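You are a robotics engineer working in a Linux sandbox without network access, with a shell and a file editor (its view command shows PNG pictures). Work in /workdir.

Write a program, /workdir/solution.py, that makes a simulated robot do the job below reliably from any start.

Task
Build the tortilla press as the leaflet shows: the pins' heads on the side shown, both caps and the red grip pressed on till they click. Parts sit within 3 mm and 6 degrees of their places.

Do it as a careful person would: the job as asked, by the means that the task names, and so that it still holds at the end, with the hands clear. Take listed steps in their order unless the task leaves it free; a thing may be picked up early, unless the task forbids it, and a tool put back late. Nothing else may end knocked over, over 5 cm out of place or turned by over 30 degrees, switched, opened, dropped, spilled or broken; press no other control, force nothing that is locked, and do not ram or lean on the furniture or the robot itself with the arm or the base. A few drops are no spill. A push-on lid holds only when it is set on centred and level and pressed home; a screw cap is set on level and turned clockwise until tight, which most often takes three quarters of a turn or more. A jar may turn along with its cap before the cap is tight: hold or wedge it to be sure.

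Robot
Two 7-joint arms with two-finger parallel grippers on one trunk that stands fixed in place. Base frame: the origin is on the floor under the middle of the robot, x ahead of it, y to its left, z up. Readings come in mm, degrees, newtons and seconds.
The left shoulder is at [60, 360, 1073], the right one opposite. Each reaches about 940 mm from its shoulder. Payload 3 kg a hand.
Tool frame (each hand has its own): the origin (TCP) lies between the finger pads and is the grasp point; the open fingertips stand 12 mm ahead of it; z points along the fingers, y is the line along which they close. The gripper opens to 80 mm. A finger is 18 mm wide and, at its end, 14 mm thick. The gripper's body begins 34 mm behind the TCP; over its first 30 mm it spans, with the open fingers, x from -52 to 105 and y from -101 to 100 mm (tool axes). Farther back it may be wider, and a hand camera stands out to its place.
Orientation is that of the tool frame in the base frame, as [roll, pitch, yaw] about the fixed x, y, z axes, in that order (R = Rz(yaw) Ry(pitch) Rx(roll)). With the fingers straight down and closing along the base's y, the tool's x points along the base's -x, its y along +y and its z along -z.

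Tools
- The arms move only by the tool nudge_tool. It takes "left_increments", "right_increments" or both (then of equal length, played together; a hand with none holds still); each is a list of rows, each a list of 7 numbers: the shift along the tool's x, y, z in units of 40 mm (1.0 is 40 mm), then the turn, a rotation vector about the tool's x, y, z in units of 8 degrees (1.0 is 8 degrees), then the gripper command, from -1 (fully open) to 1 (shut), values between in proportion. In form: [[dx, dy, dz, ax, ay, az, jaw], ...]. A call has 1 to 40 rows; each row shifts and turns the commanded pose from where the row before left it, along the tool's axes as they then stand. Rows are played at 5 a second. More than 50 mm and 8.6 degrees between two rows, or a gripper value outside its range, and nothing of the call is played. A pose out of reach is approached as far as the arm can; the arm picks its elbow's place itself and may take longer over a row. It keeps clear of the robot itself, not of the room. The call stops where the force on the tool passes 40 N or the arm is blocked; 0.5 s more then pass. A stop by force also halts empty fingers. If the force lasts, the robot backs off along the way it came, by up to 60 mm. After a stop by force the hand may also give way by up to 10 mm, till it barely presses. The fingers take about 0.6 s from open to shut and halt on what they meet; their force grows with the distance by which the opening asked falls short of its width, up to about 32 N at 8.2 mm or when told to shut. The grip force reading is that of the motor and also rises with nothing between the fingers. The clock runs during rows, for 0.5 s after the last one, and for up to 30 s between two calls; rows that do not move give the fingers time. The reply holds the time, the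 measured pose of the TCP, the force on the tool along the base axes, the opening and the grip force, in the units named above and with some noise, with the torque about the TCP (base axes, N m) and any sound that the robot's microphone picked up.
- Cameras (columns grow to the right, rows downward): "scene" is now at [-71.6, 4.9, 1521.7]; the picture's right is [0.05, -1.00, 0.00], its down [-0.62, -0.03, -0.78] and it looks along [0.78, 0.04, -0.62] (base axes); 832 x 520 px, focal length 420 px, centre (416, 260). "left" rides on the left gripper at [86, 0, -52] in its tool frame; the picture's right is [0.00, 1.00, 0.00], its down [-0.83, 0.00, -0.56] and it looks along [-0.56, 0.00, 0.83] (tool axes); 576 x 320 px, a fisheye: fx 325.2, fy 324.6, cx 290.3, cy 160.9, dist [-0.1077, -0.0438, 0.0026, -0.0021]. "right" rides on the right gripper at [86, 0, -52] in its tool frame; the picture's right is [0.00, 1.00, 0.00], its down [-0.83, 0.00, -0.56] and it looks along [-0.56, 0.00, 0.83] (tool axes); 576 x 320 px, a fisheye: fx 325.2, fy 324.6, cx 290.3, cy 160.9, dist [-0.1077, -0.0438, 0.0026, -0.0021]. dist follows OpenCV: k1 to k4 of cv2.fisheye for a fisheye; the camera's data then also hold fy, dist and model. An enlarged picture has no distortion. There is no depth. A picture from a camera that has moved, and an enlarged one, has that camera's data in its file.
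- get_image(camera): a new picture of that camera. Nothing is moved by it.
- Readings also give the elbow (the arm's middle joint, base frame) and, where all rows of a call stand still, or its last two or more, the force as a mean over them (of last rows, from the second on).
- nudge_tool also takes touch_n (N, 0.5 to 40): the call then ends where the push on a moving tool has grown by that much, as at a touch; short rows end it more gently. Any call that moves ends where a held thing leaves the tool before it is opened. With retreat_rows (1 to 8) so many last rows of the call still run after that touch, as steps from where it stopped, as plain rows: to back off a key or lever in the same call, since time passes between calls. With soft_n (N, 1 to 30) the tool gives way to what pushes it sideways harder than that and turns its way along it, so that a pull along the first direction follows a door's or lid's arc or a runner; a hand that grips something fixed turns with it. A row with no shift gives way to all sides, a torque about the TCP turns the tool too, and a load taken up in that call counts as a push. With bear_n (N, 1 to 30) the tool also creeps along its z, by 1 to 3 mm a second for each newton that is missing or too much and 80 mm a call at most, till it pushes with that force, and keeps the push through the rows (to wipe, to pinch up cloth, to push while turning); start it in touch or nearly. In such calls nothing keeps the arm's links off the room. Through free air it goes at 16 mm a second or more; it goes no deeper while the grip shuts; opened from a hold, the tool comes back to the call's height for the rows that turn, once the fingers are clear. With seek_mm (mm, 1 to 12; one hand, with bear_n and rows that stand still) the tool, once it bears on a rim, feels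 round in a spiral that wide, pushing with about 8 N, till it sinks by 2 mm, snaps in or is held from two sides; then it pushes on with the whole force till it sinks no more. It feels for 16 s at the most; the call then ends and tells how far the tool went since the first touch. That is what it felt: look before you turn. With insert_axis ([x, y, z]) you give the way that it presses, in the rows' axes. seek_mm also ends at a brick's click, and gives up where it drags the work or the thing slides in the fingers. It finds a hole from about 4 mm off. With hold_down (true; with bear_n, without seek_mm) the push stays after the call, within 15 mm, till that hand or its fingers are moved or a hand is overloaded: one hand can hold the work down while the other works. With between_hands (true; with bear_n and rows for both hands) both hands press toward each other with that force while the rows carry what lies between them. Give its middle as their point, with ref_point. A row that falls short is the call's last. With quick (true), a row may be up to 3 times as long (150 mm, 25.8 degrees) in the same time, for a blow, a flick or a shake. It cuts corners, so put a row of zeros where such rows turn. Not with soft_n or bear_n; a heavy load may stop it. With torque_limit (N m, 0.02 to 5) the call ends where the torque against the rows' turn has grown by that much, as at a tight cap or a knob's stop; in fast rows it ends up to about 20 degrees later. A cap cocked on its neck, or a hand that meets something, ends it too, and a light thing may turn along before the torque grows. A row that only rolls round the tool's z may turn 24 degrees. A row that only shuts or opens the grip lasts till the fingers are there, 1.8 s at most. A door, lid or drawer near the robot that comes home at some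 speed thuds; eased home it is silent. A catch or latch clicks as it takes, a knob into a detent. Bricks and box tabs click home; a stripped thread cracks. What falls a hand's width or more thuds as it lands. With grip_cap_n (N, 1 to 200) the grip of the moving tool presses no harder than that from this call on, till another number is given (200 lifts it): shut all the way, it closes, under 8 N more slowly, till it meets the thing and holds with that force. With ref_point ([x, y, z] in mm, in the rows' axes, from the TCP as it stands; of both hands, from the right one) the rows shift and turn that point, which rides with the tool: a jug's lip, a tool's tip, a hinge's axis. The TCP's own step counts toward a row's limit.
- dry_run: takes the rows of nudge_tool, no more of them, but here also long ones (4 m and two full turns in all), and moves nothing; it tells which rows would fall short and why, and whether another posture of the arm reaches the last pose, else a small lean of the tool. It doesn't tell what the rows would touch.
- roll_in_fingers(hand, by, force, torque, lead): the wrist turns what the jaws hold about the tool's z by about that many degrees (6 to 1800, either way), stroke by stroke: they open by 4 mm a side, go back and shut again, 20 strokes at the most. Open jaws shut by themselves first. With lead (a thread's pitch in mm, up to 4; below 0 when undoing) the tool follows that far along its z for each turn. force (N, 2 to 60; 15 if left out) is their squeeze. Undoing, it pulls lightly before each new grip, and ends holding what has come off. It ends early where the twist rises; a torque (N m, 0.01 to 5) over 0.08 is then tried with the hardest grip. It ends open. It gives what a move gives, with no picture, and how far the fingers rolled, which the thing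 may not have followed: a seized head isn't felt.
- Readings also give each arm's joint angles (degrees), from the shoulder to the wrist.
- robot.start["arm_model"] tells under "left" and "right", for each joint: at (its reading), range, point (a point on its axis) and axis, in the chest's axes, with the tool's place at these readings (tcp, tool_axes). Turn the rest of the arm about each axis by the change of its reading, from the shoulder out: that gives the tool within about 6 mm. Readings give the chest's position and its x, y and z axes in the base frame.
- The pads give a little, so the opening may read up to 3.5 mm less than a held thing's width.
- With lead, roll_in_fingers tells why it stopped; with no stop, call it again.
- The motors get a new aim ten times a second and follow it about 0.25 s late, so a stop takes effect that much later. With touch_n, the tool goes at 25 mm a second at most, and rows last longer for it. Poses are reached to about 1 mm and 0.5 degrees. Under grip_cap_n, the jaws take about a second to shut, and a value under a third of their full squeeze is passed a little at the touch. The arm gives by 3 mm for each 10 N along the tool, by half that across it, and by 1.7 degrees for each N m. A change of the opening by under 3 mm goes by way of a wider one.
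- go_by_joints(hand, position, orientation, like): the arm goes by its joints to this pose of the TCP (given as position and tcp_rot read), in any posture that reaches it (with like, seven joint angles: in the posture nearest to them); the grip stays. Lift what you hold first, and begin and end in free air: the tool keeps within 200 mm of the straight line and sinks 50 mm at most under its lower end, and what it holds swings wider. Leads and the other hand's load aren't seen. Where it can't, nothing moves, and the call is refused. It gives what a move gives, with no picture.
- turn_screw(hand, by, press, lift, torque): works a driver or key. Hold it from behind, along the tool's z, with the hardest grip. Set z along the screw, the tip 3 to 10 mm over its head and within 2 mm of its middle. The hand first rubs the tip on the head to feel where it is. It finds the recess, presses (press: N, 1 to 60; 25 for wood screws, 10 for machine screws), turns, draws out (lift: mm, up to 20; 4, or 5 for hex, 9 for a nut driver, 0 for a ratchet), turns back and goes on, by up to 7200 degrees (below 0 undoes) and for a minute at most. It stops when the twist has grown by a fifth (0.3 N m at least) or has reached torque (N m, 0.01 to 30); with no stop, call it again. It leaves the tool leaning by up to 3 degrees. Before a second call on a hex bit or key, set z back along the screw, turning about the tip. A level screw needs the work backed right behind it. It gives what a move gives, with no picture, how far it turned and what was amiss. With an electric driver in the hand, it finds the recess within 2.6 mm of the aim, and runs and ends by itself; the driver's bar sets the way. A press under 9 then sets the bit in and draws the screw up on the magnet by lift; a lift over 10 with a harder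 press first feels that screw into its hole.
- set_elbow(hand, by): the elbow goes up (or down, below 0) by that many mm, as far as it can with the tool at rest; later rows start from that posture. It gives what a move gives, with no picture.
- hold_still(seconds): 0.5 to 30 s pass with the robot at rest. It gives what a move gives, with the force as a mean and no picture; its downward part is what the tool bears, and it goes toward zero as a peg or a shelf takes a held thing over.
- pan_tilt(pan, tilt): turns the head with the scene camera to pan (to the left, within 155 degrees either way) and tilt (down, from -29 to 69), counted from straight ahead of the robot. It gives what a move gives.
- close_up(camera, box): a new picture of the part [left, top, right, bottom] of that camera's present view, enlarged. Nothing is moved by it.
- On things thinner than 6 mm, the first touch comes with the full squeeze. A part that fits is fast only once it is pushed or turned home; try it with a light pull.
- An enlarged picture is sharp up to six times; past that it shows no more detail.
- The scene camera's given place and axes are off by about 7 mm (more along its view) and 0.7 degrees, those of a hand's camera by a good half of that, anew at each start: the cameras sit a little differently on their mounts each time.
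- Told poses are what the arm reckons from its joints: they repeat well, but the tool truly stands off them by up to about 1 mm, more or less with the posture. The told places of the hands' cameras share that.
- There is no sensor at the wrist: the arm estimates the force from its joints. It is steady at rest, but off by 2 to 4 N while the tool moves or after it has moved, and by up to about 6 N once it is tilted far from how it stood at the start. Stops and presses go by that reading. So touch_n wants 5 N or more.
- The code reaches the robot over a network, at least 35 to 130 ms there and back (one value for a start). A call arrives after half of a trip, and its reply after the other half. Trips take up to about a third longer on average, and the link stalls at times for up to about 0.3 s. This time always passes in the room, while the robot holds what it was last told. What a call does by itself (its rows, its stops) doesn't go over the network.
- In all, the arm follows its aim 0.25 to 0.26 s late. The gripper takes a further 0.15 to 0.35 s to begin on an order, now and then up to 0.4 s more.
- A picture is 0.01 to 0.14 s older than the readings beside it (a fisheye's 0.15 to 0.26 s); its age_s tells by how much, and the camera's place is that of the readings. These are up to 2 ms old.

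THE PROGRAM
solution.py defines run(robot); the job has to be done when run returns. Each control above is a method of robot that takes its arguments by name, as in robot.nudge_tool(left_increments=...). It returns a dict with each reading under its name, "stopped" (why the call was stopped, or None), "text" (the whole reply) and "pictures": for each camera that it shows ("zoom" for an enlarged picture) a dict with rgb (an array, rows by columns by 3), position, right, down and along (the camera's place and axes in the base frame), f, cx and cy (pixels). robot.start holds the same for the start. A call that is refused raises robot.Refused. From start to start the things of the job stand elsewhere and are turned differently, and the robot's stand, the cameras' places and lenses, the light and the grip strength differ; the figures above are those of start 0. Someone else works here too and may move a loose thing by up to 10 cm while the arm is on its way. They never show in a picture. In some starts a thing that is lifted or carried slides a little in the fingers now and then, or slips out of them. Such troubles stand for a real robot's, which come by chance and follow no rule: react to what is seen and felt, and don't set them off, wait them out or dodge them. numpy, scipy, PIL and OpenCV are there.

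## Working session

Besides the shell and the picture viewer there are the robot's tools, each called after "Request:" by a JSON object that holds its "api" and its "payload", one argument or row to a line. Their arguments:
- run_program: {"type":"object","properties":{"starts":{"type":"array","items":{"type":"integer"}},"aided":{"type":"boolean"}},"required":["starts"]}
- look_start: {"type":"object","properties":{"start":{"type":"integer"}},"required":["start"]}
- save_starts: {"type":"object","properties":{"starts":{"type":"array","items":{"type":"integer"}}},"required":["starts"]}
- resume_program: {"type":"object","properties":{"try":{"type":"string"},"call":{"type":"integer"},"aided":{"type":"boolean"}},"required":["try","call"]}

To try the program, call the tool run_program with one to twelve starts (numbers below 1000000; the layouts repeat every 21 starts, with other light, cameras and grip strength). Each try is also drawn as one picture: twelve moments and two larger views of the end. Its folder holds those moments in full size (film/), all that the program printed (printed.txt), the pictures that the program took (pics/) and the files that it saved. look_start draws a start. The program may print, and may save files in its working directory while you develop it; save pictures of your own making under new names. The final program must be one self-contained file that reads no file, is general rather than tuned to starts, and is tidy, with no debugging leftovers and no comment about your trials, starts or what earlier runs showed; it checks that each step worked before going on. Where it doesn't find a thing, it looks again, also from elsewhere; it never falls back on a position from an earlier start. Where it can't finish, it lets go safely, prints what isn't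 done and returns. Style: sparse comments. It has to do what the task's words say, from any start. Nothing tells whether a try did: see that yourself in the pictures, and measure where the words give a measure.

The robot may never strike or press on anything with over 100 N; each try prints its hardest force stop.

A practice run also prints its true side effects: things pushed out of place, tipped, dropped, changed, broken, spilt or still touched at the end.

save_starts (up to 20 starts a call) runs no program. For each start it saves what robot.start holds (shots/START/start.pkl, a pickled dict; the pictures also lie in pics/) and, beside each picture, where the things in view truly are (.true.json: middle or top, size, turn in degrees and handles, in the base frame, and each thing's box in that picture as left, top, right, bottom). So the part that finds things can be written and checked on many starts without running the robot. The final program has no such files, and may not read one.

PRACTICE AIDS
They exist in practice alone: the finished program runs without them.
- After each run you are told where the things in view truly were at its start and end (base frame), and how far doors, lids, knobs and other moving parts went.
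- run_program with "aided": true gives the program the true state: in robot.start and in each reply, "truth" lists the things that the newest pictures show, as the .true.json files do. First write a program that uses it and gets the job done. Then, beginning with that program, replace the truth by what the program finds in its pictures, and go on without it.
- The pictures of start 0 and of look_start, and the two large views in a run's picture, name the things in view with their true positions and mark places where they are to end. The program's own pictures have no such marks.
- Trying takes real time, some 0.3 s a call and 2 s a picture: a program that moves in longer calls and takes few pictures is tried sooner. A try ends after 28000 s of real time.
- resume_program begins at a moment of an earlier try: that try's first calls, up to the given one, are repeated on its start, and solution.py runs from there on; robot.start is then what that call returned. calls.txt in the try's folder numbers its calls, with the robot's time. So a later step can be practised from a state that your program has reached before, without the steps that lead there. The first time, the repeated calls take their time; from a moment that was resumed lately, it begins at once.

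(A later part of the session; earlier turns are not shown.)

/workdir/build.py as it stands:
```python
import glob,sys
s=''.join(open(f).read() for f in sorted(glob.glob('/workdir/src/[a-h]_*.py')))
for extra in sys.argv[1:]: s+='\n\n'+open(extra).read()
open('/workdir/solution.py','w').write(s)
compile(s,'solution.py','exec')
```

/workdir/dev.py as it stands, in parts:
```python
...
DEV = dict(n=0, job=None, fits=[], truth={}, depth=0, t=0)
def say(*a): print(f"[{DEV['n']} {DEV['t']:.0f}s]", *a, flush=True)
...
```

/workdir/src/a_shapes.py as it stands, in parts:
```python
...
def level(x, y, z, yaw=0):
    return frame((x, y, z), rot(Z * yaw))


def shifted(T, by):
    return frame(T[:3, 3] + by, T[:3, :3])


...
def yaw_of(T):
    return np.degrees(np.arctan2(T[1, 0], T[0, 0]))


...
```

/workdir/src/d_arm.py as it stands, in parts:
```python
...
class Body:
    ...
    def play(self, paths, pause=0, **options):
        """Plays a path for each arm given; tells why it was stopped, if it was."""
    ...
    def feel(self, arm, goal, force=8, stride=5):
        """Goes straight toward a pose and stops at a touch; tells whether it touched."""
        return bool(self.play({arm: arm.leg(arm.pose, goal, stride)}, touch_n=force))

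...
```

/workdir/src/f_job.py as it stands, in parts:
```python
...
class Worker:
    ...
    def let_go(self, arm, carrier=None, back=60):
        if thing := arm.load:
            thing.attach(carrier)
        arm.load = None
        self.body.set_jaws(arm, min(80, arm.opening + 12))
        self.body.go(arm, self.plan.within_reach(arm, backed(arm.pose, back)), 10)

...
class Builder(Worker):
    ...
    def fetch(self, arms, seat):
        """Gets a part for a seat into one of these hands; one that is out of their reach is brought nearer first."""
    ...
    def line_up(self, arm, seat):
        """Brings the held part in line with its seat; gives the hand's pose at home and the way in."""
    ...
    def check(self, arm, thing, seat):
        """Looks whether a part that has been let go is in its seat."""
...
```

```bash
cd /workdir && grep -v "short\|match" runs/014_start10/printed.txt | sed -n 8,26p | cut -c1-230; python3 vf.py 14 257 258 290 >/dev/null; ls runs/014_start10/pics
```

```text
[252 492s]   nudge 11 {'touch_n': 8} r [ 581.2 -200.4  932.2] F[ 0.4 -0.5  3. ] w43.7 
[253 494s]   nudge 1 {'grip_cap_n': 12} r [ 581.2 -200.3  932.1] F[ 0.9 -0.8  2.9] w27.7 
[254 496s]   nudge 3 {'grip_cap_n': 200} r [ 581.2 -200.3  932.1] F[ 0.6 -0.8  3.1] w27.4 
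[255 498s]    holds grip w 27.4 [-5.  -0.   2.4] joints [ -0.5   8.6  17.7 126.8  -3.9  44.9   6.9]
[256 505s] sight right grip
[257 505s]   fit refit base [257] 0.87 moved [ 0.7  0.  -0.2] [ 0.  -0.   0.2]
[257 505s]   fit refit lever [257] 0.84 moved [-0.   0.3 -0. ] [ 0.   0.  -0.1]
[258 505s]   fit sight base [258] 0.57 moved [ 0.4 -0.3 -0. ] [-0. -0. -0.]
[258 505s]   fit look_in_hand grip [257, 258] 0.86 moved [-0.1  0.   0.1] [ 0.2 -0.2 -0.3]
[258 505s]    in base [-44.4  -0.8   3.8] r[-0.1  0.1  0.3] err [ 0.5 -0.3  0.3] yaw 9 tilt 90 | base err [ 0.2 -0.3  0.1] yaw 1 tilt 0
[261 510s]   nudge 27 {'touch_n': 6} r [ 452.    60.9 1014.8] F[-0.5 -1.5 -0.3] w27.4 stopped in row 13 (right hand): the force on the tool changed by as mu stopped in row 13 (right hand): the force on the tool changed by as much 
[262 511s]   nudge 1  r [ 452.1   60.2 1014.8] F[-3.  -1.   0.3] w27.4 
[263 512s]   nudge 1  r [ 452.1   60.2 1014.7] F[-2.9 -0.5 -0.2] w27.4 
[264 512s]   nudge 1  r [ 452.1   60.6 1014.7] F[-5.6 -0.6  0.5] w27.4 
[265 513s]   nudge 1  r [ 452.2   60.6 1014.7] F[-7.9 -1.4  0.7] w27.4 
[266 514s]   nudge 1  r [ 452.2   60.7 1014.6] F[-7.5 -1.4  0.5] w27.4 
[267 514s]   nudge 1  r [ 452.4   60.7 1014.3] F[-9.9 -2.4  1. ] w27.4 
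[268 515s]   nudge 1  r [ 452.5   60.7 1014.2] F[-12.8  -1.3   1. ] w27.4 
[269 516s]   nudge 1  r [ 452.5   60.7 1014.1] F[-12.6  -1.1   0.9] w27.4 
287_zoom.json
287_zoom.png
291_zoom.json
291_zoom.png
294_zoom.json
294_zoom.png
302_zoom.json
302_zoom.png
303_zoom.json
303_zoom.png
336_zoom.json
336_zoom.pngTraceback (most recent call last):
  File "/workdir/vf.py", line 21, in <module>
    run=glob.glob(f'runs/{sys.argv[1]}*')[0]; F=fits(run); ims=[]
        ~~~~~~~~~~~~~~~~~~~~~~~~~~~~~~~~~^^^
IndexError: list index out of range
```

```bash
cd /workdir && grep -v "short\|match" runs/014_start10/printed.txt | sed -n 27,32p | cut -c1-130; cat vf.py; python3 vf.py 014 257 258 290
```

```text
[270 517s]   nudge 1  r [ 452.7   60.8 1014.2] F[-14.8  -1.    0.6] w27.4 
[271 518s]   nudge 1  r [ 452.7   61.  1014. ] F[-16.1  -1.3   1.8] w27.4 
[272 518s]   nudge 1  r [ 459.9   60.  1014.7] F[ 0.1 -0.8 -0.2] w27.4 
[273 519s]   nudge 1  r [ 459.9   60.  1014.6] F[ 0.4 -0.8  0. ] w27.4 
[274 520s]   nudge 1  r [ 460.9   60.1 1014.2] F[ 0.7 -1.4 -0.1] w27.4 
[275 520s]   nudge 1  r [ 462.    60.1 1014.9] F[-0.1 -0.3  0. ] w27.4 
import sys,pickle,glob
exec(''.join(open(f).read() for f in sorted(glob.glob('/workdir/src/[a-h]_*.py'))))
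np.set_printoptions(precision=2, suppress=True, linewidth=200)
def shp(n,lo=None): return HAND if n=='hand' else KNUCKLE if n=='knuckle' else finger_shape(2*(-lo[1]-27)) if n=='fingers' else SHAPES[n]
def load_shot(run,d):
    p=[picfile(run,d['n'])]
    s=Shot(cv2.imread(p[0])[...,::-1].copy(),d['f'],d['centre'],d['pose'],d['grey'],[(shp(a,lo),b) for a,lo,b in d['screen']]); s.n=d['n']; return s
def picfile(run,n):
    calls=[int(l.split()[0]) for l in open(run+'/calls.txt') if 'close_up' in l]; files=sorted(glob.glob(run+'/pics/*_zoom.png'),key=lambda f:int(f.split('/')[-1].split('_')[0]))
    return dict(zip(calls[::-1],files[::-1]))[n]
def draw(im,shot,shape,T,cover,col=None):
    p,n,w=shot.edges(shape,T,cover,500)
    if len(p):
        for q,a in zip(shot.project(apply(T,p)),w): cv2.circle(im,tuple(np.round(q*8).astype(int)),7,col or ((0,255,0) if a==1 else (0,160,255)),-1,cv2.LINE_AA,3)
def sheet(ims,name='pics/a.png',cols=3,h=520):
    ims=[cv2.resize(i,(int(i.shape[1]*h/i.shape[0]),h),interpolation=cv2.INTER_AREA) for i in ims]
    rows=[np.hstack(ims[k:k+cols]) for k in range(0,len(ims),cols)]; W=max(r.shape[1] for r in rows)
    cv2.imwrite(name,np.vstack([np.pad(r,((0,0),(0,W-r.shape[1]),(0,0))) for r in rows])[...,::-1])
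def fits(run): return pickle.load(open(f'{run}/fits.pkl','rb'))
if __name__=='__main__':
    run=glob.glob(f'runs/{sys.argv[1]}*')[0]; F=fits(run); ims=[]
    for n in map(int,sys.argv[2:]):
        best={}
        for f in F:
            for d in f['shots']:
                if d['n']==n and (f['kind'] not in best or f['support']>best[f['kind']][0]['support']): best[f['kind']]=f,d
        im=None
        for k,(f,d) in best.items():
            s=load_shot(run,d); im=s.rgb.copy() if im is None else im
            if k!='fingers': draw(im,s,SHAPES[k],f['U'],[(shp(a),b) for a,b in f['cover']])
        if im is None: im=cv2.imread(picfile(run,n))[...,::-1].copy()
        cv2.putText(im,str(n),(5,25),0,.8,(255,255,0),2); ims.append(im)
    sheet(ims,cols=3 if len(ims)!=4 else 2,h=520 if len(ims)>2 else 700)
```

View /workdir/pics/a.png

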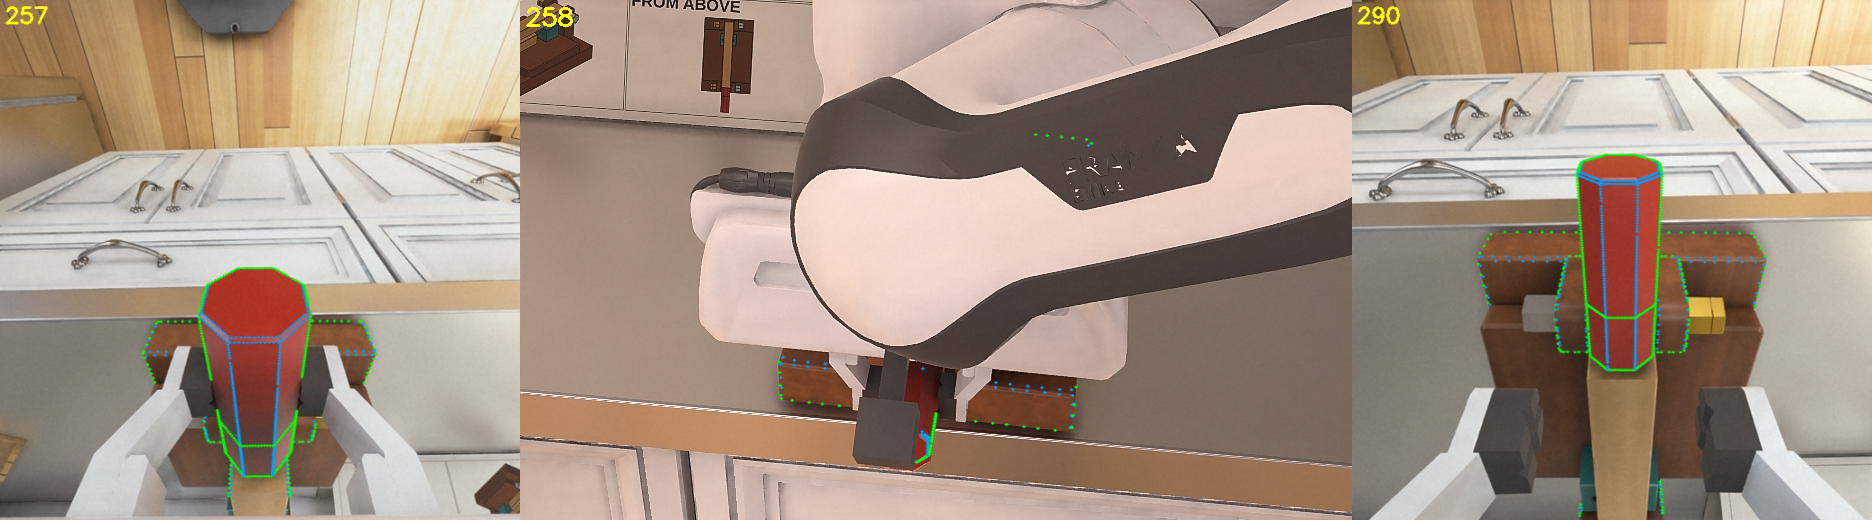

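```bash
cd /workdir && cat > hook.py <<'E'
def fit_grip(self):
    right, body = self.right, self.body
    lever = self.fitted['lever']
    T = lever.local
    lever.local = level(-10.8, T[1, 3], 94, yaw_of(T))
    grip = self.fetch([right], 'grip').load
    tool, inward = self.line_up(right, 'grip')
    DEV['loud'] = 1
    body.feel(right, shifted(tool, -inward * 4), 6, 1.2)
    for i in range(30):
        body.play({right: [shifted(right.pose, inward * 0.7)]})
        say('short', (tool - right.pose)[:3, 3] @ inward, 'clicks', body.clicks)
        if body.clicks: break
    DEV['loud'] = 0
    self.let_go(right, self.base, 70)
    self.check(right, grip, 'grip')
Builder.fit_grip = fit_grip
E
python3 build.py dev.py
```

```text
(no output)
```

Request:
{"api": "resume_program", "payload": {
  "try": "013_start10",
  "call": 243,
  "aided": true
}}

```text
start 10: the program ran to its end; ended at 526 s after 29 calls; force stops 0; side effects: none; picture: runs/015_start10/film.png
truly, at the start (base frame, mm): press base middle [760.0, 12.0, 970.0], turned -1.0 degrees; top plate middle [642.0, 262.0, 940.0], turned 11.0 degrees; pressure block middle [595.0, 560.0, 930.0], turned 10.0 degrees; press lever middle [738.0, -133.0, 926.0], turned 179.0 degrees; pivot pin middle [734.0, -286.0, 930.0], turned 52.0 degrees; pivot pin middle [778.0, -320.0, 930.0], turned 52.0 degrees; lever grip middle [586.0, -199.0, 929.0], turned -167.0 degrees; pin cap middle [622.0, -255.0, 924.0], turned -34.0 degrees; pin cap middle [561.0, -321.0, 924.0], turned 13.0 degrees; pin rest middle [748.0, -314.0, 923.0], turned -128.0 degrees; tortilla press leaflet middle [879.0, 360.0, 1048.0], turned -90.0 degrees
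truly, at the end (base frame, mm): press base middle [636.0, 56.0, 970.0], turned -2.0 degrees; top plate middle [619.0, 56.0, 973.0], turned -3.0 degrees; pressure block middle [690.0, 52.0, 983.0], turned 178.0 degrees; press lever middle [626.0, 56.0, 1009.0], turned -1.0 degrees; pivot pin middle [741.0, 49.0, 1008.0], turned -2.0 degrees; pivot pin middle [527.0, 56.0, 977.0], turned -2.0 degrees; lever grip middle [484.0, 59.0, 1009.0], turned 77.0 degrees; pin cap middle [743.0, 96.0, 1008.0], turned -2.0 degrees; pin cap middle [529.0, 102.0, 977.0], turned -2.0 degrees
truly, parts that move: wrap drawer slides from 0 (shut) to 357 (open) mm: 0 at the start, 0 to 0 on the way, 0 at the end
 0.8] [ 0.1  0.1 -0.5]
[247 485s]    -> [ 586.3 -199.8  929. ] 12.7 err [ 0.3 -0.8  0. ] yaw -0 tilt 90
[248 487s] inspect right grip 5
[249 487s]   match grip 0.83 [0.1 0.3 0.6] [-0.1  0.1 -0. ]
[249 487s]    -> [ 586.4 -199.5  929.6] 12.7 err [ 0.4 -0.5  0.6] yaw -0 tilt 90
[252 492s]   nudge 11 {'touch_n': 8} r [ 581.  -200.7  930.6] F[ 0.2 -0.2  2.7] w43.7 
[254 495s]   nudge 1 {'grip_cap_n': 12} r [ 582.1 -200.8  931.5] F[-0.2 -0.7  1.7] w27.7 
[255 496s]   nudge 3 {'grip_cap_n': 200} r [ 582.  -200.8  931.5] F[ 0.1 -0.6  1.8] w27.4 
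[256 498s]    holds grip w 27.4 [-4.6 -0.   1.9] joints [ -0.6   8.8  17.7 126.5  -3.4  45.1   6.7]
[257 506s] sight right grip
[258 506s]   fit refit base [258] 0.90 moved [ 0.5  0.3 -0.3] [-0.  -0.   0.2]
[258 506s]   fit refit lever [258] 0.85 moved [-0.1  0.2  0. ] [-0.   0.  -0.1]
[259 506s]   fit sight base [259] 0.60 moved [ 0.7 -0.4 -0. ] [-0. -0. -0.]
[259 506s]   fit look_in_hand grip [258, 259] 0.87 moved [0.1 0.  0. ] [ 0.1 -0.1 -0. ]
[259 506s]    in base [-45.   -1.4  -0.6] r[-0.4 -0.1  0.4] err [ 0.8 -0.5  0.9] yaw -39 tilt 90 | base err [0.1 0.  0. ] yaw 1 tilt 0
[261 513s]   nudge 28 {'touch_n': 6} r [ 476.5   59.4 1010.7] F[-0.3 -0.7  0.9] w27.4 
[262 514s]   nudge 1  r [ 477.5   59.5 1010.8] F[ 0.2 -0.9  0.9] w27.4 
[262 514s] short 1.7324307631238378 clicks 0
[263 514s]   nudge 1  r [ 477.5   59.4 1010.8] F[ 0.4 -0.9  1.1] w27.4 
[263 514s] short 1.7302404985214266 clicks 0
[264 515s]   nudge 1  r [ 478.4   59.7 1011. ] F[-0.5 -0.9  1. ] w27.4 
[264 515s] short 0.8364777714168795 clicks 0
[265 516s]   nudge 1  r [ 479.2   59.7 1010.9] F[-1.4 -0.5  1. ] w27.4 
[265 516s] short 0.03694917358207803 clicks 0
[266 517s]   nudge 1  r [ 479.4   59.3 1010.9] F[-2.8  0.8  1.1] w27.4 
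[266 517s] short -0.1717631421540659 clicks 0
[267 518s]   nudge 1  r [ 479.5   59.5 1010.9] F[-3.6 -0.1  1.6] w27.4 
[267 518s] short -0.2673582416125217 clicks 0
[268 518s]   nudge 1  r [ 480.1   59.3 1011.6] F[-3.6  0.5  2. ] w27.4  heard: snap
[268 518s] short -0.8735275630956664 clicks 1
[268 518s] let_go right base 70
[270 523s] check right grip grip
[271 523s]   fit refit base [271] 0.80 moved [ 0.4 -0.6  0.7] [-0.   0.  -0.3]
[271 523s]   fit refit grip [271] 0.93 moved [-0.2 -0.1 -0.2] [ 0.   0.2 -0.3]
[271 523s]    error [0.9 0.4] [ 0.1 -0.9  0.1] err [0.3 0.2 0.4] yaw 12 tilt 90 | base err [ 0.4 -0.6  0.7] yaw 0 tilt 0
[272 526s] END ['plate', 'low pin', 'low cap', 'block', 'lever', 'high pin', 'high cap', 'grip'] cpu 1
```

```bash
cd /workdir && grep -v "match" runs/015_start10/printed.txt | sed -n 11,50p | cut -c1-170
```

```text
[256 498s]    holds grip w 27.4 [-4.6 -0.   1.9] joints [ -0.6   8.8  17.7 126.5  -3.4  45.1   6.7]
[257 506s] sight right grip
[258 506s]   fit refit base [258] 0.90 moved [ 0.5  0.3 -0.3] [-0.  -0.   0.2]
[258 506s]   fit refit lever [258] 0.85 moved [-0.1  0.2  0. ] [-0.   0.  -0.1]
[259 506s]   fit sight base [259] 0.60 moved [ 0.7 -0.4 -0. ] [-0. -0. -0.]
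[259 506s]   fit look_in_hand grip [258, 259] 0.87 moved [0.1 0.  0. ] [ 0.1 -0.1 -0. ]
[259 506s]    in base [-45.   -1.4  -0.6] r[-0.4 -0.1  0.4] err [ 0.8 -0.5  0.9] yaw -39 tilt 90 | base err [0.1 0.  0. ] yaw 1 tilt 0
[261 513s]   nudge 28 {'touch_n': 6} r [ 476.5   59.4 1010.7] F[-0.3 -0.7  0.9] w27.4 
[262 514s]   nudge 1  r [ 477.5   59.5 1010.8] F[ 0.2 -0.9  0.9] w27.4 
[262 514s] short 1.7324307631238378 clicks 0
[263 514s]   nudge 1  r [ 477.5   59.4 1010.8] F[ 0.4 -0.9  1.1] w27.4 
[263 514s] short 1.7302404985214266 clicks 0
[264 515s]   nudge 1  r [ 478.4   59.7 1011. ] F[-0.5 -0.9  1. ] w27.4 
[264 515s] short 0.8364777714168795 clicks 0
[265 516s]   nudge 1  r [ 479.2   59.7 1010.9] F[-1.4 -0.5  1. ] w27.4 
[265 516s] short 0.03694917358207803 clicks 0
[266 517s]   nudge 1  r [ 479.4   59.3 1010.9] F[-2.8  0.8  1.1] w27.4 
[266 517s] short -0.1717631421540659 clicks 0
[267 518s]   nudge 1  r [ 479.5   59.5 1010.9] F[-3.6 -0.1  1.6] w27.4 
[267 518s] short -0.2673582416125217 clicks 0
[268 518s]   nudge 1  r [ 480.1   59.3 1011.6] F[-3.6  0.5  2. ] w27.4  heard: snap
[268 518s] short -0.8735275630956664 clicks 1
[268 518s] let_go right base 70
[270 523s] check right grip grip
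[271 523s]   fit refit base [271] 0.80 moved [ 0.4 -0.6  0.7] [-0.   0.  -0.3]
[271 523s]   fit refit grip [271] 0.93 moved [-0.2 -0.1 -0.2] [ 0.   0.2 -0.3]
[271 523s]    error [0.9 0.4] [ 0.1 -0.9  0.1] err [0.3 0.2 0.4] yaw 12 tilt 90 | base err [ 0.4 -0.6  0.7] yaw 0 tilt 0
[272 526s] END ['plate', 'low pin', 'low cap', 'block', 'lever', 'high pin', 'high cap', 'grip'] cpu 1
```

```bash
cd /workdir && rm hook.py && cat src/b_vision.py && cat fake.py
```

```text
# ---------------------------------------------------------------- pictures

# Mean and spread of log(red / green) and log(green / blue), against the grey of the room.
COLOURS = {'brown': (0.37, 0.25, 0.10, 0.13), 'beech': (0.19, 0.32, 0.08, 0.11), 'teal': (-0.60, -0.02, 0.25, 0.12),
           'red': (0.88, 0.12, 0.25, 0.15), 'brass': (0.20, 0.80, 0.12, 0.28), 'steel': (0.01, 0.0, 0.08, 0.10)}


def logs(rgb):
    return np.log(rgb.astype(np.float32) + 8)


def chroma(rgb):
    return -np.diff(logs(rgb), axis=-1)


def grey_of(rgb):
    tones = chroma(rgb[::3, ::3])[(rgb[::3, ::3].min(-1) > 50) & (rgb[::3, ::3].max(-1) < 245)]
    grey = np.median(tones, 0)
    for reach in (0.2, 0.1, 0.06):
        grey = np.median(tones[norm(tones - grey, axis=1) < reach], 0)
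    return grey


def likeness(tones, colour):
    model = np.array(COLOURS[colour], np.float32)
    return np.exp(-0.5 * (((tones - model[:2]) / model[2:]) ** 2).sum(-1))


def edge_maps(rgb):
    """Edge strength from 0 to 1 for each of eight directions of the normal."""
    image = cv2.GaussianBlur(np.log(rgb.astype(np.float32) + 25), (0, 0), 0.7)
    gx, gy = (cv2.Sobel(image, cv2.CV_32F, *d, scale=1 / 8) for d in ((1, 0), (0, 1)))
    xx, xy, yy = (gx * gx).sum(-1), (gx * gy).sum(-1), (gy * gy).sum(-1)
    maps = []
    for a in np.arange(8) * np.pi / 8:
        across = np.cos(a) ** 2 * xx + np.sin(2 * a) * xy + np.sin(a) ** 2 * yy
        strength = np.maximum(across - 4 * (xx + yy - across), 0)
        maps.append((strength / (strength + 0.045 ** 2)).astype(np.float32))
    return maps


class Shot:
    """A picture without distortion, and the pose of its camera."""

    def __init__(self, rgb, f, centre, pose, grey, screen=()):
        self.rgb, self.f, self.centre, self.pose, self.grey = rgb, f, np.array(centre), pose, grey
        self.screen = list(screen)
        self.size = np.array(rgb.shape[1::-1])
        self.smooth = cv2.GaussianBlur(rgb.astype(np.float32) / 100, (0, 0), 0.9)

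    def project(self, points):
        q = (points - self.pose[:3, 3]) @ self.pose[:3, :3]
        return self.centre + self.f * q[..., :2] / np.maximum(q[..., 2:], 5)

    def inside(self, pixels, border=4):
        return ((pixels > border) & (pixels < self.size - 1 - border)).all(-1)

    def scale(self, points):
        return self.f / max(np.median((points - self.pose[:3, 3]) @ self.pose[:3, 2]), 20)

    def sample(self, image, pixels):
        return cv2.remap(image, pixels.astype(np.float32), None, cv2.INTER_LINEAR, borderMode=cv2.BORDER_REPLICATE)

    def from_above(self, image, xs, ys, z):
        return self.sample(image, self.project(grid(xs, ys, [z])).reshape(len(xs), len(ys), 2))

    def hidden(self, points, cover):
        rays, hit = unit(self.pose[:3, 3] - points), np.zeros(len(points), bool)
        for shape, T in cover:
            near = ~hit & (norm(np.cross(apply(T, shape.centre) - points, rays), axis=1) < shape.radius)
            if near.any():
                p, r = apply(inv(T), points[near]), rays[near] @ T[:3, :3]
                hit[near] = np.any([s.blocks(p, r) for s in shape.solids], 0)
        return hit

    def edges(self, shape, T, cover=(), most=900):
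        """The edge points of a shape that this picture should show, their normals in it, and their weights."""
        rays = unit(apply(inv(T), self.pose[:3, 3]) - shape.points)
        a, b = (shape.face1 * rays).sum(1), (shape.face2 * rays).sum(1)
        outline = (a > 0) != (b > 0)
        shown = outline | ((shape.sharp | shape.drawn) & (np.minimum(a, b) > 0.12))
        index = np.flatnonzero(shown & self.inside(self.project(apply(T, shape.points))))
        sizes = np.bincount(shape.feature[index])
        # Small features get more than their share of the points: they tell one end from the other.
        share = 1.3 * most / np.sqrt(sizes[shape.feature[index]]) / max(np.sqrt(sizes).sum(), 1)
        index = index[np.diff(np.cumsum(np.minimum(share, 1)).astype(int), prepend=0) > 0]
        if len(shape.skin):
            index = index[~self.hidden(apply(T, shape.points[index]), [(shape, T), *self.screen, *cover])]
        points = apply(T, shape.points[index])
        along = unit(self.project(points + 0.01 * shape.tangents[index] @ T[:3, :3].T) - self.project(points))
        return shape.points[index], along[:, ::-1] * [1, -1], np.where(outline | shape.drawn, 1, 0.4)[index]

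    def steps(self, pixels, normals, reach):
        """Offsets and heights of the five strongest changes along each normal."""
        k = np.arange(-reach - 2, reach + 3)
        line = pixels[:, None] + k[:, None] * normals[:, None]
        sideways = (normals[:, ::-1] * [1, -1])[:, None]
        profile = np.mean([self.sample(self.smooth, line + o * sideways) for o in (-2, -1, 0, 1, 2)], 0)
        change = norm(profile[:, 2:] - profile[:, :-2], axis=-1)
        a, b, c = change[:, :-2], change[:, 1:-1], change[:, 2:]
        heights = np.where((b > a) & (b >= c), b, 0)
        offsets = k[2:-2] + 0.5 * (a - c) / np.minimum(a - 2 * b + c, -1e-6)
        best = np.argsort(-heights, 1)[:, :5]
        return np.take_along_axis(offsets, best, 1), np.take_along_axis(heights, best, 1)


class Matcher:
    """Scores many poses of a shape against the edges and colours in a part of a picture."""

    def __init__(self, shot, shape, around, reach, step):
        self.shot, self.shape = shot, shape
        pixels = shot.project(around + grid(*[[-1, 1]] * 3) * (reach + shape.radius))
        self.origin = np.clip(pixels.min(0), 0, shot.size - 16).astype(int)
        end = np.clip(pixels.max(0), self.origin + 16, shot.size).astype(int)
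        crop = shot.rgb[self.origin[1]:end[1], self.origin[0]:end[0]]
        zoom = min(1, 2.2 / (step * shot.scale(around[None])))
        self.size = np.maximum(np.round((end - self.origin) * zoom), 8).astype(int)
        self.zoom = self.size / (end - self.origin)
        small = cv2.resize(crop, tuple(map(int, self.size)), interpolation=cv2.INTER_AREA)
        maps = [(m + cv2.dilate(m, np.ones((3, 3)))) / 2 for m in edge_maps(small)]
        maps += [likeness(chroma(small) - shot.grey, colour) for colour in shape.inner]
        self.maps = np.pad(maps, ((0, 0), (1, 1), (1, 1)), constant_values=0.25)

    def lookup(self, layers, points, shifts):
        R, shot = self.shot.pose[:3, :3], self.shot
        q = ((points - shot.pose[:3, 3]) @ R).astype(np.float32) + (shifts @ R).astype(np.float32)[:, None]
        scale = shot.f / np.maximum(q[..., 2], 5)
        u, v = (np.clip((q[..., i] * scale + shot.centre[i] - self.origin[i] + 0.5) * self.zoom[i] + 1,
                        0, self.size[i] + 1).astype(int) for i in (0, 1))
        return self.maps[layers, v, u]

    def scores(self, T, shifts, cover=()):
        shot, shape = self.shot, self.shape
        points, normals, weights = shot.edges(shape, T, cover, 160)
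        if len(points) < 12:
            return np.zeros(len(shifts))
        layers = np.round(np.arctan2(normals[:, 1], normals[:, 0]) * 8 / np.pi).astype(int) % 8
        score = self.lookup(layers, apply(T, points), shifts) @ weights / weights.sum()
        tints = []
        for layer, (colour, cloud) in enumerate(shape.inner.items(), 8):
            rays = unit(apply(inv(T), shot.pose[:3, 3]) - cloud)
            covered = np.any([s.blocks(cloud, rays) & (s.colour != colour) for s in shape.solids], 0)
            cloud = apply(T, cloud[~covered])
            cloud = cloud[~shot.hidden(cloud, shot.screen + list(cover)) & shot.inside(shot.project(cloud))]
            if len(cloud) > 5:
                tints.append(self.lookup(layer, thinned(cloud, 30), shifts).mean(1))
        return score * (0.4 + 0.6 * np.minimum(np.mean(tints, 0) / 0.6, 1)) if tints else score


def search(shot, shape, guesses, shifts, step, cover=lambda T: (), keep=3):
    """The best few distinct poses among the guesses, each tried at all shifts."""
    matcher = Matcher(shot, shape, apply(guesses[0], shape.centre), abs(shifts).max(), step)
    found = []
    for T in guesses:
        scores = matcher.scores(T, shifts, cover(T))
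        found.append((scores.max(), shifted(T, shifts[scores.argmax()])))
    best = []
    for score, T in sorted(found, key=lambda f: -f[0]):
        if len(best) < keep and all(np.max(np.divide(apart(T, B), (4 * step, 20))) > 1 for _, B in best):
            best.append((score, T))
    return best


def fit(shots, shape, T, sigmas, reach, axes=np.eye(3), prior=None, pivot=None, cover=lambda T: ()):
    """Pulls a pose onto the edges in the pictures; gives it with the share of its edges that are found.

    sigmas tell how far it may shift along and turn about the axes from the prior pose.
    """
    prior = T if prior is None else prior
    pivot = prior[:3, 3] if pivot is None else pivot
    both = np.kron(np.eye(2), axes)
    stiffness = both @ np.diag(np.array(sigmas, float) ** -2) @ both.T
    scales = [shot.scale(apply(T, shape.corners)) for shot in shots]
    support = 0
    for width in np.geomspace(max(reach, 0.8 / max(scales)), 0.8 / max(scales), 6):
        seen = []
        for shot, scale in zip(shots, scales):
            points, normals, weights = shot.edges(shape, T, cover(T))
            if len(points) >= 12:
                pixels, blur = shot.project(apply(T, points)), max(0.8, width * scale)
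                steps = shot.steps(pixels, normals, int(np.clip(2.5 * blur, 3, 60)))
                seen.append((shot, points, normals, weights, pixels, blur, max(1.3, 0.3 * scale), *steps))
        if not seen:
            return T, 0
        for _ in range(3):
            carried = T @ inv(prior)
            hub = apply(carried, pivot)
            H, g, hits, total = stiffness.copy(), -stiffness @ np.r_[hub - pivot, turn_of(carried)], 0, 0
            for shot, points, normals, weights, pixels, blur, tolerance, offsets, heights in seen:
                world, R = apply(T, points), shot.pose[:3, :3]
                now = shot.project(world)
                errors = offsets - ((now - pixels) * normals).sum(1)[:, None]
                merits = np.clip(heights / 0.2, 0, 1) * (heights > 0.03) * np.exp(-0.5 * (errors / blur) ** 2)
                error, merit = errors[np.arange(len(now)), merits.argmax(1)], merits.max(1)
                slope = np.c_[normals * shot.f, -((now - shot.centre) * normals).sum(1)] @ R.T
                slope /= ((world - shot.pose[:3, 3]) @ R[:, 2])[:, None]
                J = np.c_[slope, np.radians(np.cross(world - hub, slope))]
                w = 0.3 * merit * weights / blur ** 2
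                H, g = H + J.T @ (J * w[:, None]), g + J.T @ (w * error)
                hits += weights @ (np.clip(heights / 0.1, 0, 1) * (heights > 0.03) * (abs(errors) < tolerance)).max(1)
                total += weights.sum()
            move = np.linalg.solve(H, g)
            T, support = shifted(turned(T, move[3:], hub), move[:3]), hits / total
    return T, support
import sys,pickle,time,traceback,json,glob
import t2
src=''.join(open(f).read() for f in sorted(glob.glob('/workdir/src/[a-h]_*.py')))
exec(compile(src,'sol','exec'))
class Fake:
    class Refused(Exception): pass
    def __init__(s,n):
        s.start=pickle.load(open(f'shots/{n}/start.pkl','rb')); s.r={k:v for k,v in s.start.items() if k not in('pictures',)}; s.rows=0; s.calls=0; s.log=[]
        s.T={h:frame(s.r[h+'_position'],Rotation.from_euler('xyz',s.r[h+'_tcp_rot'],degrees=True).as_matrix()) for h in('left','right')}; s.stop={'left':0,'right':0}
    def nudge_tool(s,**k):
        s.calls+=1
        for h in('left','right'):
            for r in k.get(h+'_increments',[]):
                assert norm(r[:3])*40<=50 and norm(r[3:6])*8<=8.6,r
                s.T[h]=s.T[h]@frame(np.array(r[:3])*40,rot(np.array(r[3:6])*8)); s.rows+=1
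                s.r[h+'_gripper_width']=max(40*(1-r[6]),s.stop[h])
                if r[6]<1: s.stop[h]=0
            s.r[h+'_position']=s.T[h][:3,3]; s.r[h+'_tcp_rot']=Rotation.from_matrix(s.T[h][:3,:3]).as_euler('xyz',degrees=True)
            a=getattr(s.job,h); p=a.posture(s.T[h])
            if p: s.r[h+'_joint angles']=p[0]
        s.r['text']=''; return s.r
    def go_by_joints(s,**k): return s.r
def make(n,verbose=False):
    L,tr=t2.load(n); f=Fake(n); J=Builder(f); f.job=J; R=J.room
    try: R.front,R.right,lp,rp=pickle.load(open(f'cache/{n}.pkl','rb'))
    except Exception:
        sh=t2.pano(L); Q=t2.Room(); Q.find_counter(sh); Q.find(sh,Q.leaflet,10); Q.find(sh,Q.base,10); seen=Q.base.pose; Q.base.pose=tr['base'][0]; sh.pose=sh.pose@Q.register(sh,seen); Q.leaflet.local=None; Q.find_counter(sh); Q.survey(sh)
        R.front,R.right,lp,rp=Q.front,Q.right,Q.leaflet.pose,Q.rest.pose; pickle.dump((R.front,R.right,lp,rp),open(f'cache/{n}.pkl','wb'))
    tr['leaflet']=[lp]; a,b=tr['pin']; tr['rest']=[frame((a[:3,3]+b[:3,3])/2-Z*14.7,a[:3,:3])]
    for t in R.things: t.local=tr[t.kind].pop()
    ev=f.log
    def first(): J.body.play({arm: arm.leg(arm.pose, PARKING[arm.sign], 36) for arm in J.body.arms}, 1)
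    J.first_look=first; J.inspect=lambda *a,**k:None; J.sight=lambda *a:None; J.refit=lambda *a,**k:True; J.look_in_hand=lambda *a:None; J.body.shoot=lambda *a:None
    g0=J.plan.grasp
    def grasp(arm,thing,usable):
        g=g0(arm,thing,usable)
        if g: J.last=g,thing
        return g
    J.plan.grasp=grasp
    d0=J.plan.drag
    def drag(*a):
        J.last=None; return d0(*a)
    J.plan.drag=drag
    sh0=J.body.shut
    def desc(T):
        z=T[:3,2]; x=T[:3,0]; y=T[:3,1]
        return 'h%.0f t%.0f l%.0f'%(np.degrees(np.arctan2(y[0],-y[1]))+0,np.degrees(np.arcsin(-x[2]/max(np.hypot(x[2],z[2]),1e-9))),np.degrees(np.arcsin(y[2])))
    def shut(arm):
        if J.last and norm(J.last[0].tool[:3,3]-arm.pose[:3,3])<3:
            f.stop[arm.side]=J.last[0].width; ev.append(f'{arm.side[0]}:{J.last[1].kind}{J.last[0].width}@{arm.pose[0,3]-R.front:.0f},{arm.pose[1,3]:.0f},{arm.pose[2,3]-915:.0f} {desc(arm.pose)}')
        else: f.stop[arm.side]=66; ev.append(f'{arm.side[0]}:hold {desc(arm.pose)}')
        sh0(arm)
    J.body.shut=shut
    def press(arm,helper,tool,inward): J.body.go(arm,tool); return True
    J.press=press
    lg=J.let_go
    def let_go(arm,*a,**k):
        ev.append('->'+desc(arm.pose) if arm.load else '-> base %.0f,%.0f,%.0f'%(R.base.pose[0,3]-R.front,R.base.pose[1,3],yaw_of(R.base.pose))); lg(arm,*a,**k)
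    J.let_go=let_go
    ck=J.check
    def check(arm,thing,seat):
        thing.local=frame(SEATS[seat][0][:3,3],thing.local[:3,:3]); ck(arm,thing,seat)
    J.check=check
    return J,f
if __name__=='__main__':
    import os; os.makedirs('cache',exist_ok=True)
    v='-v' in sys.argv
    for n in map(int,[a for a in sys.argv[1:] if a!='-v'] or range(20)):
        J,f=make(n); t0=time.time(); res='ok'
        try: J.build()
        except Setback as e: res=f'FAIL {e} at {traceback.extract_tb(e.__traceback__)[-2].name}'
        print(n,res,list(J.fitted)[-1:],'rows',f.rows,'calls',f.calls,'cpu %.0f'%(time.time()-t0),'front',J.room.front,flush=True)
        if v or res!='ok': print('   ',' | '.join(f.log))
```

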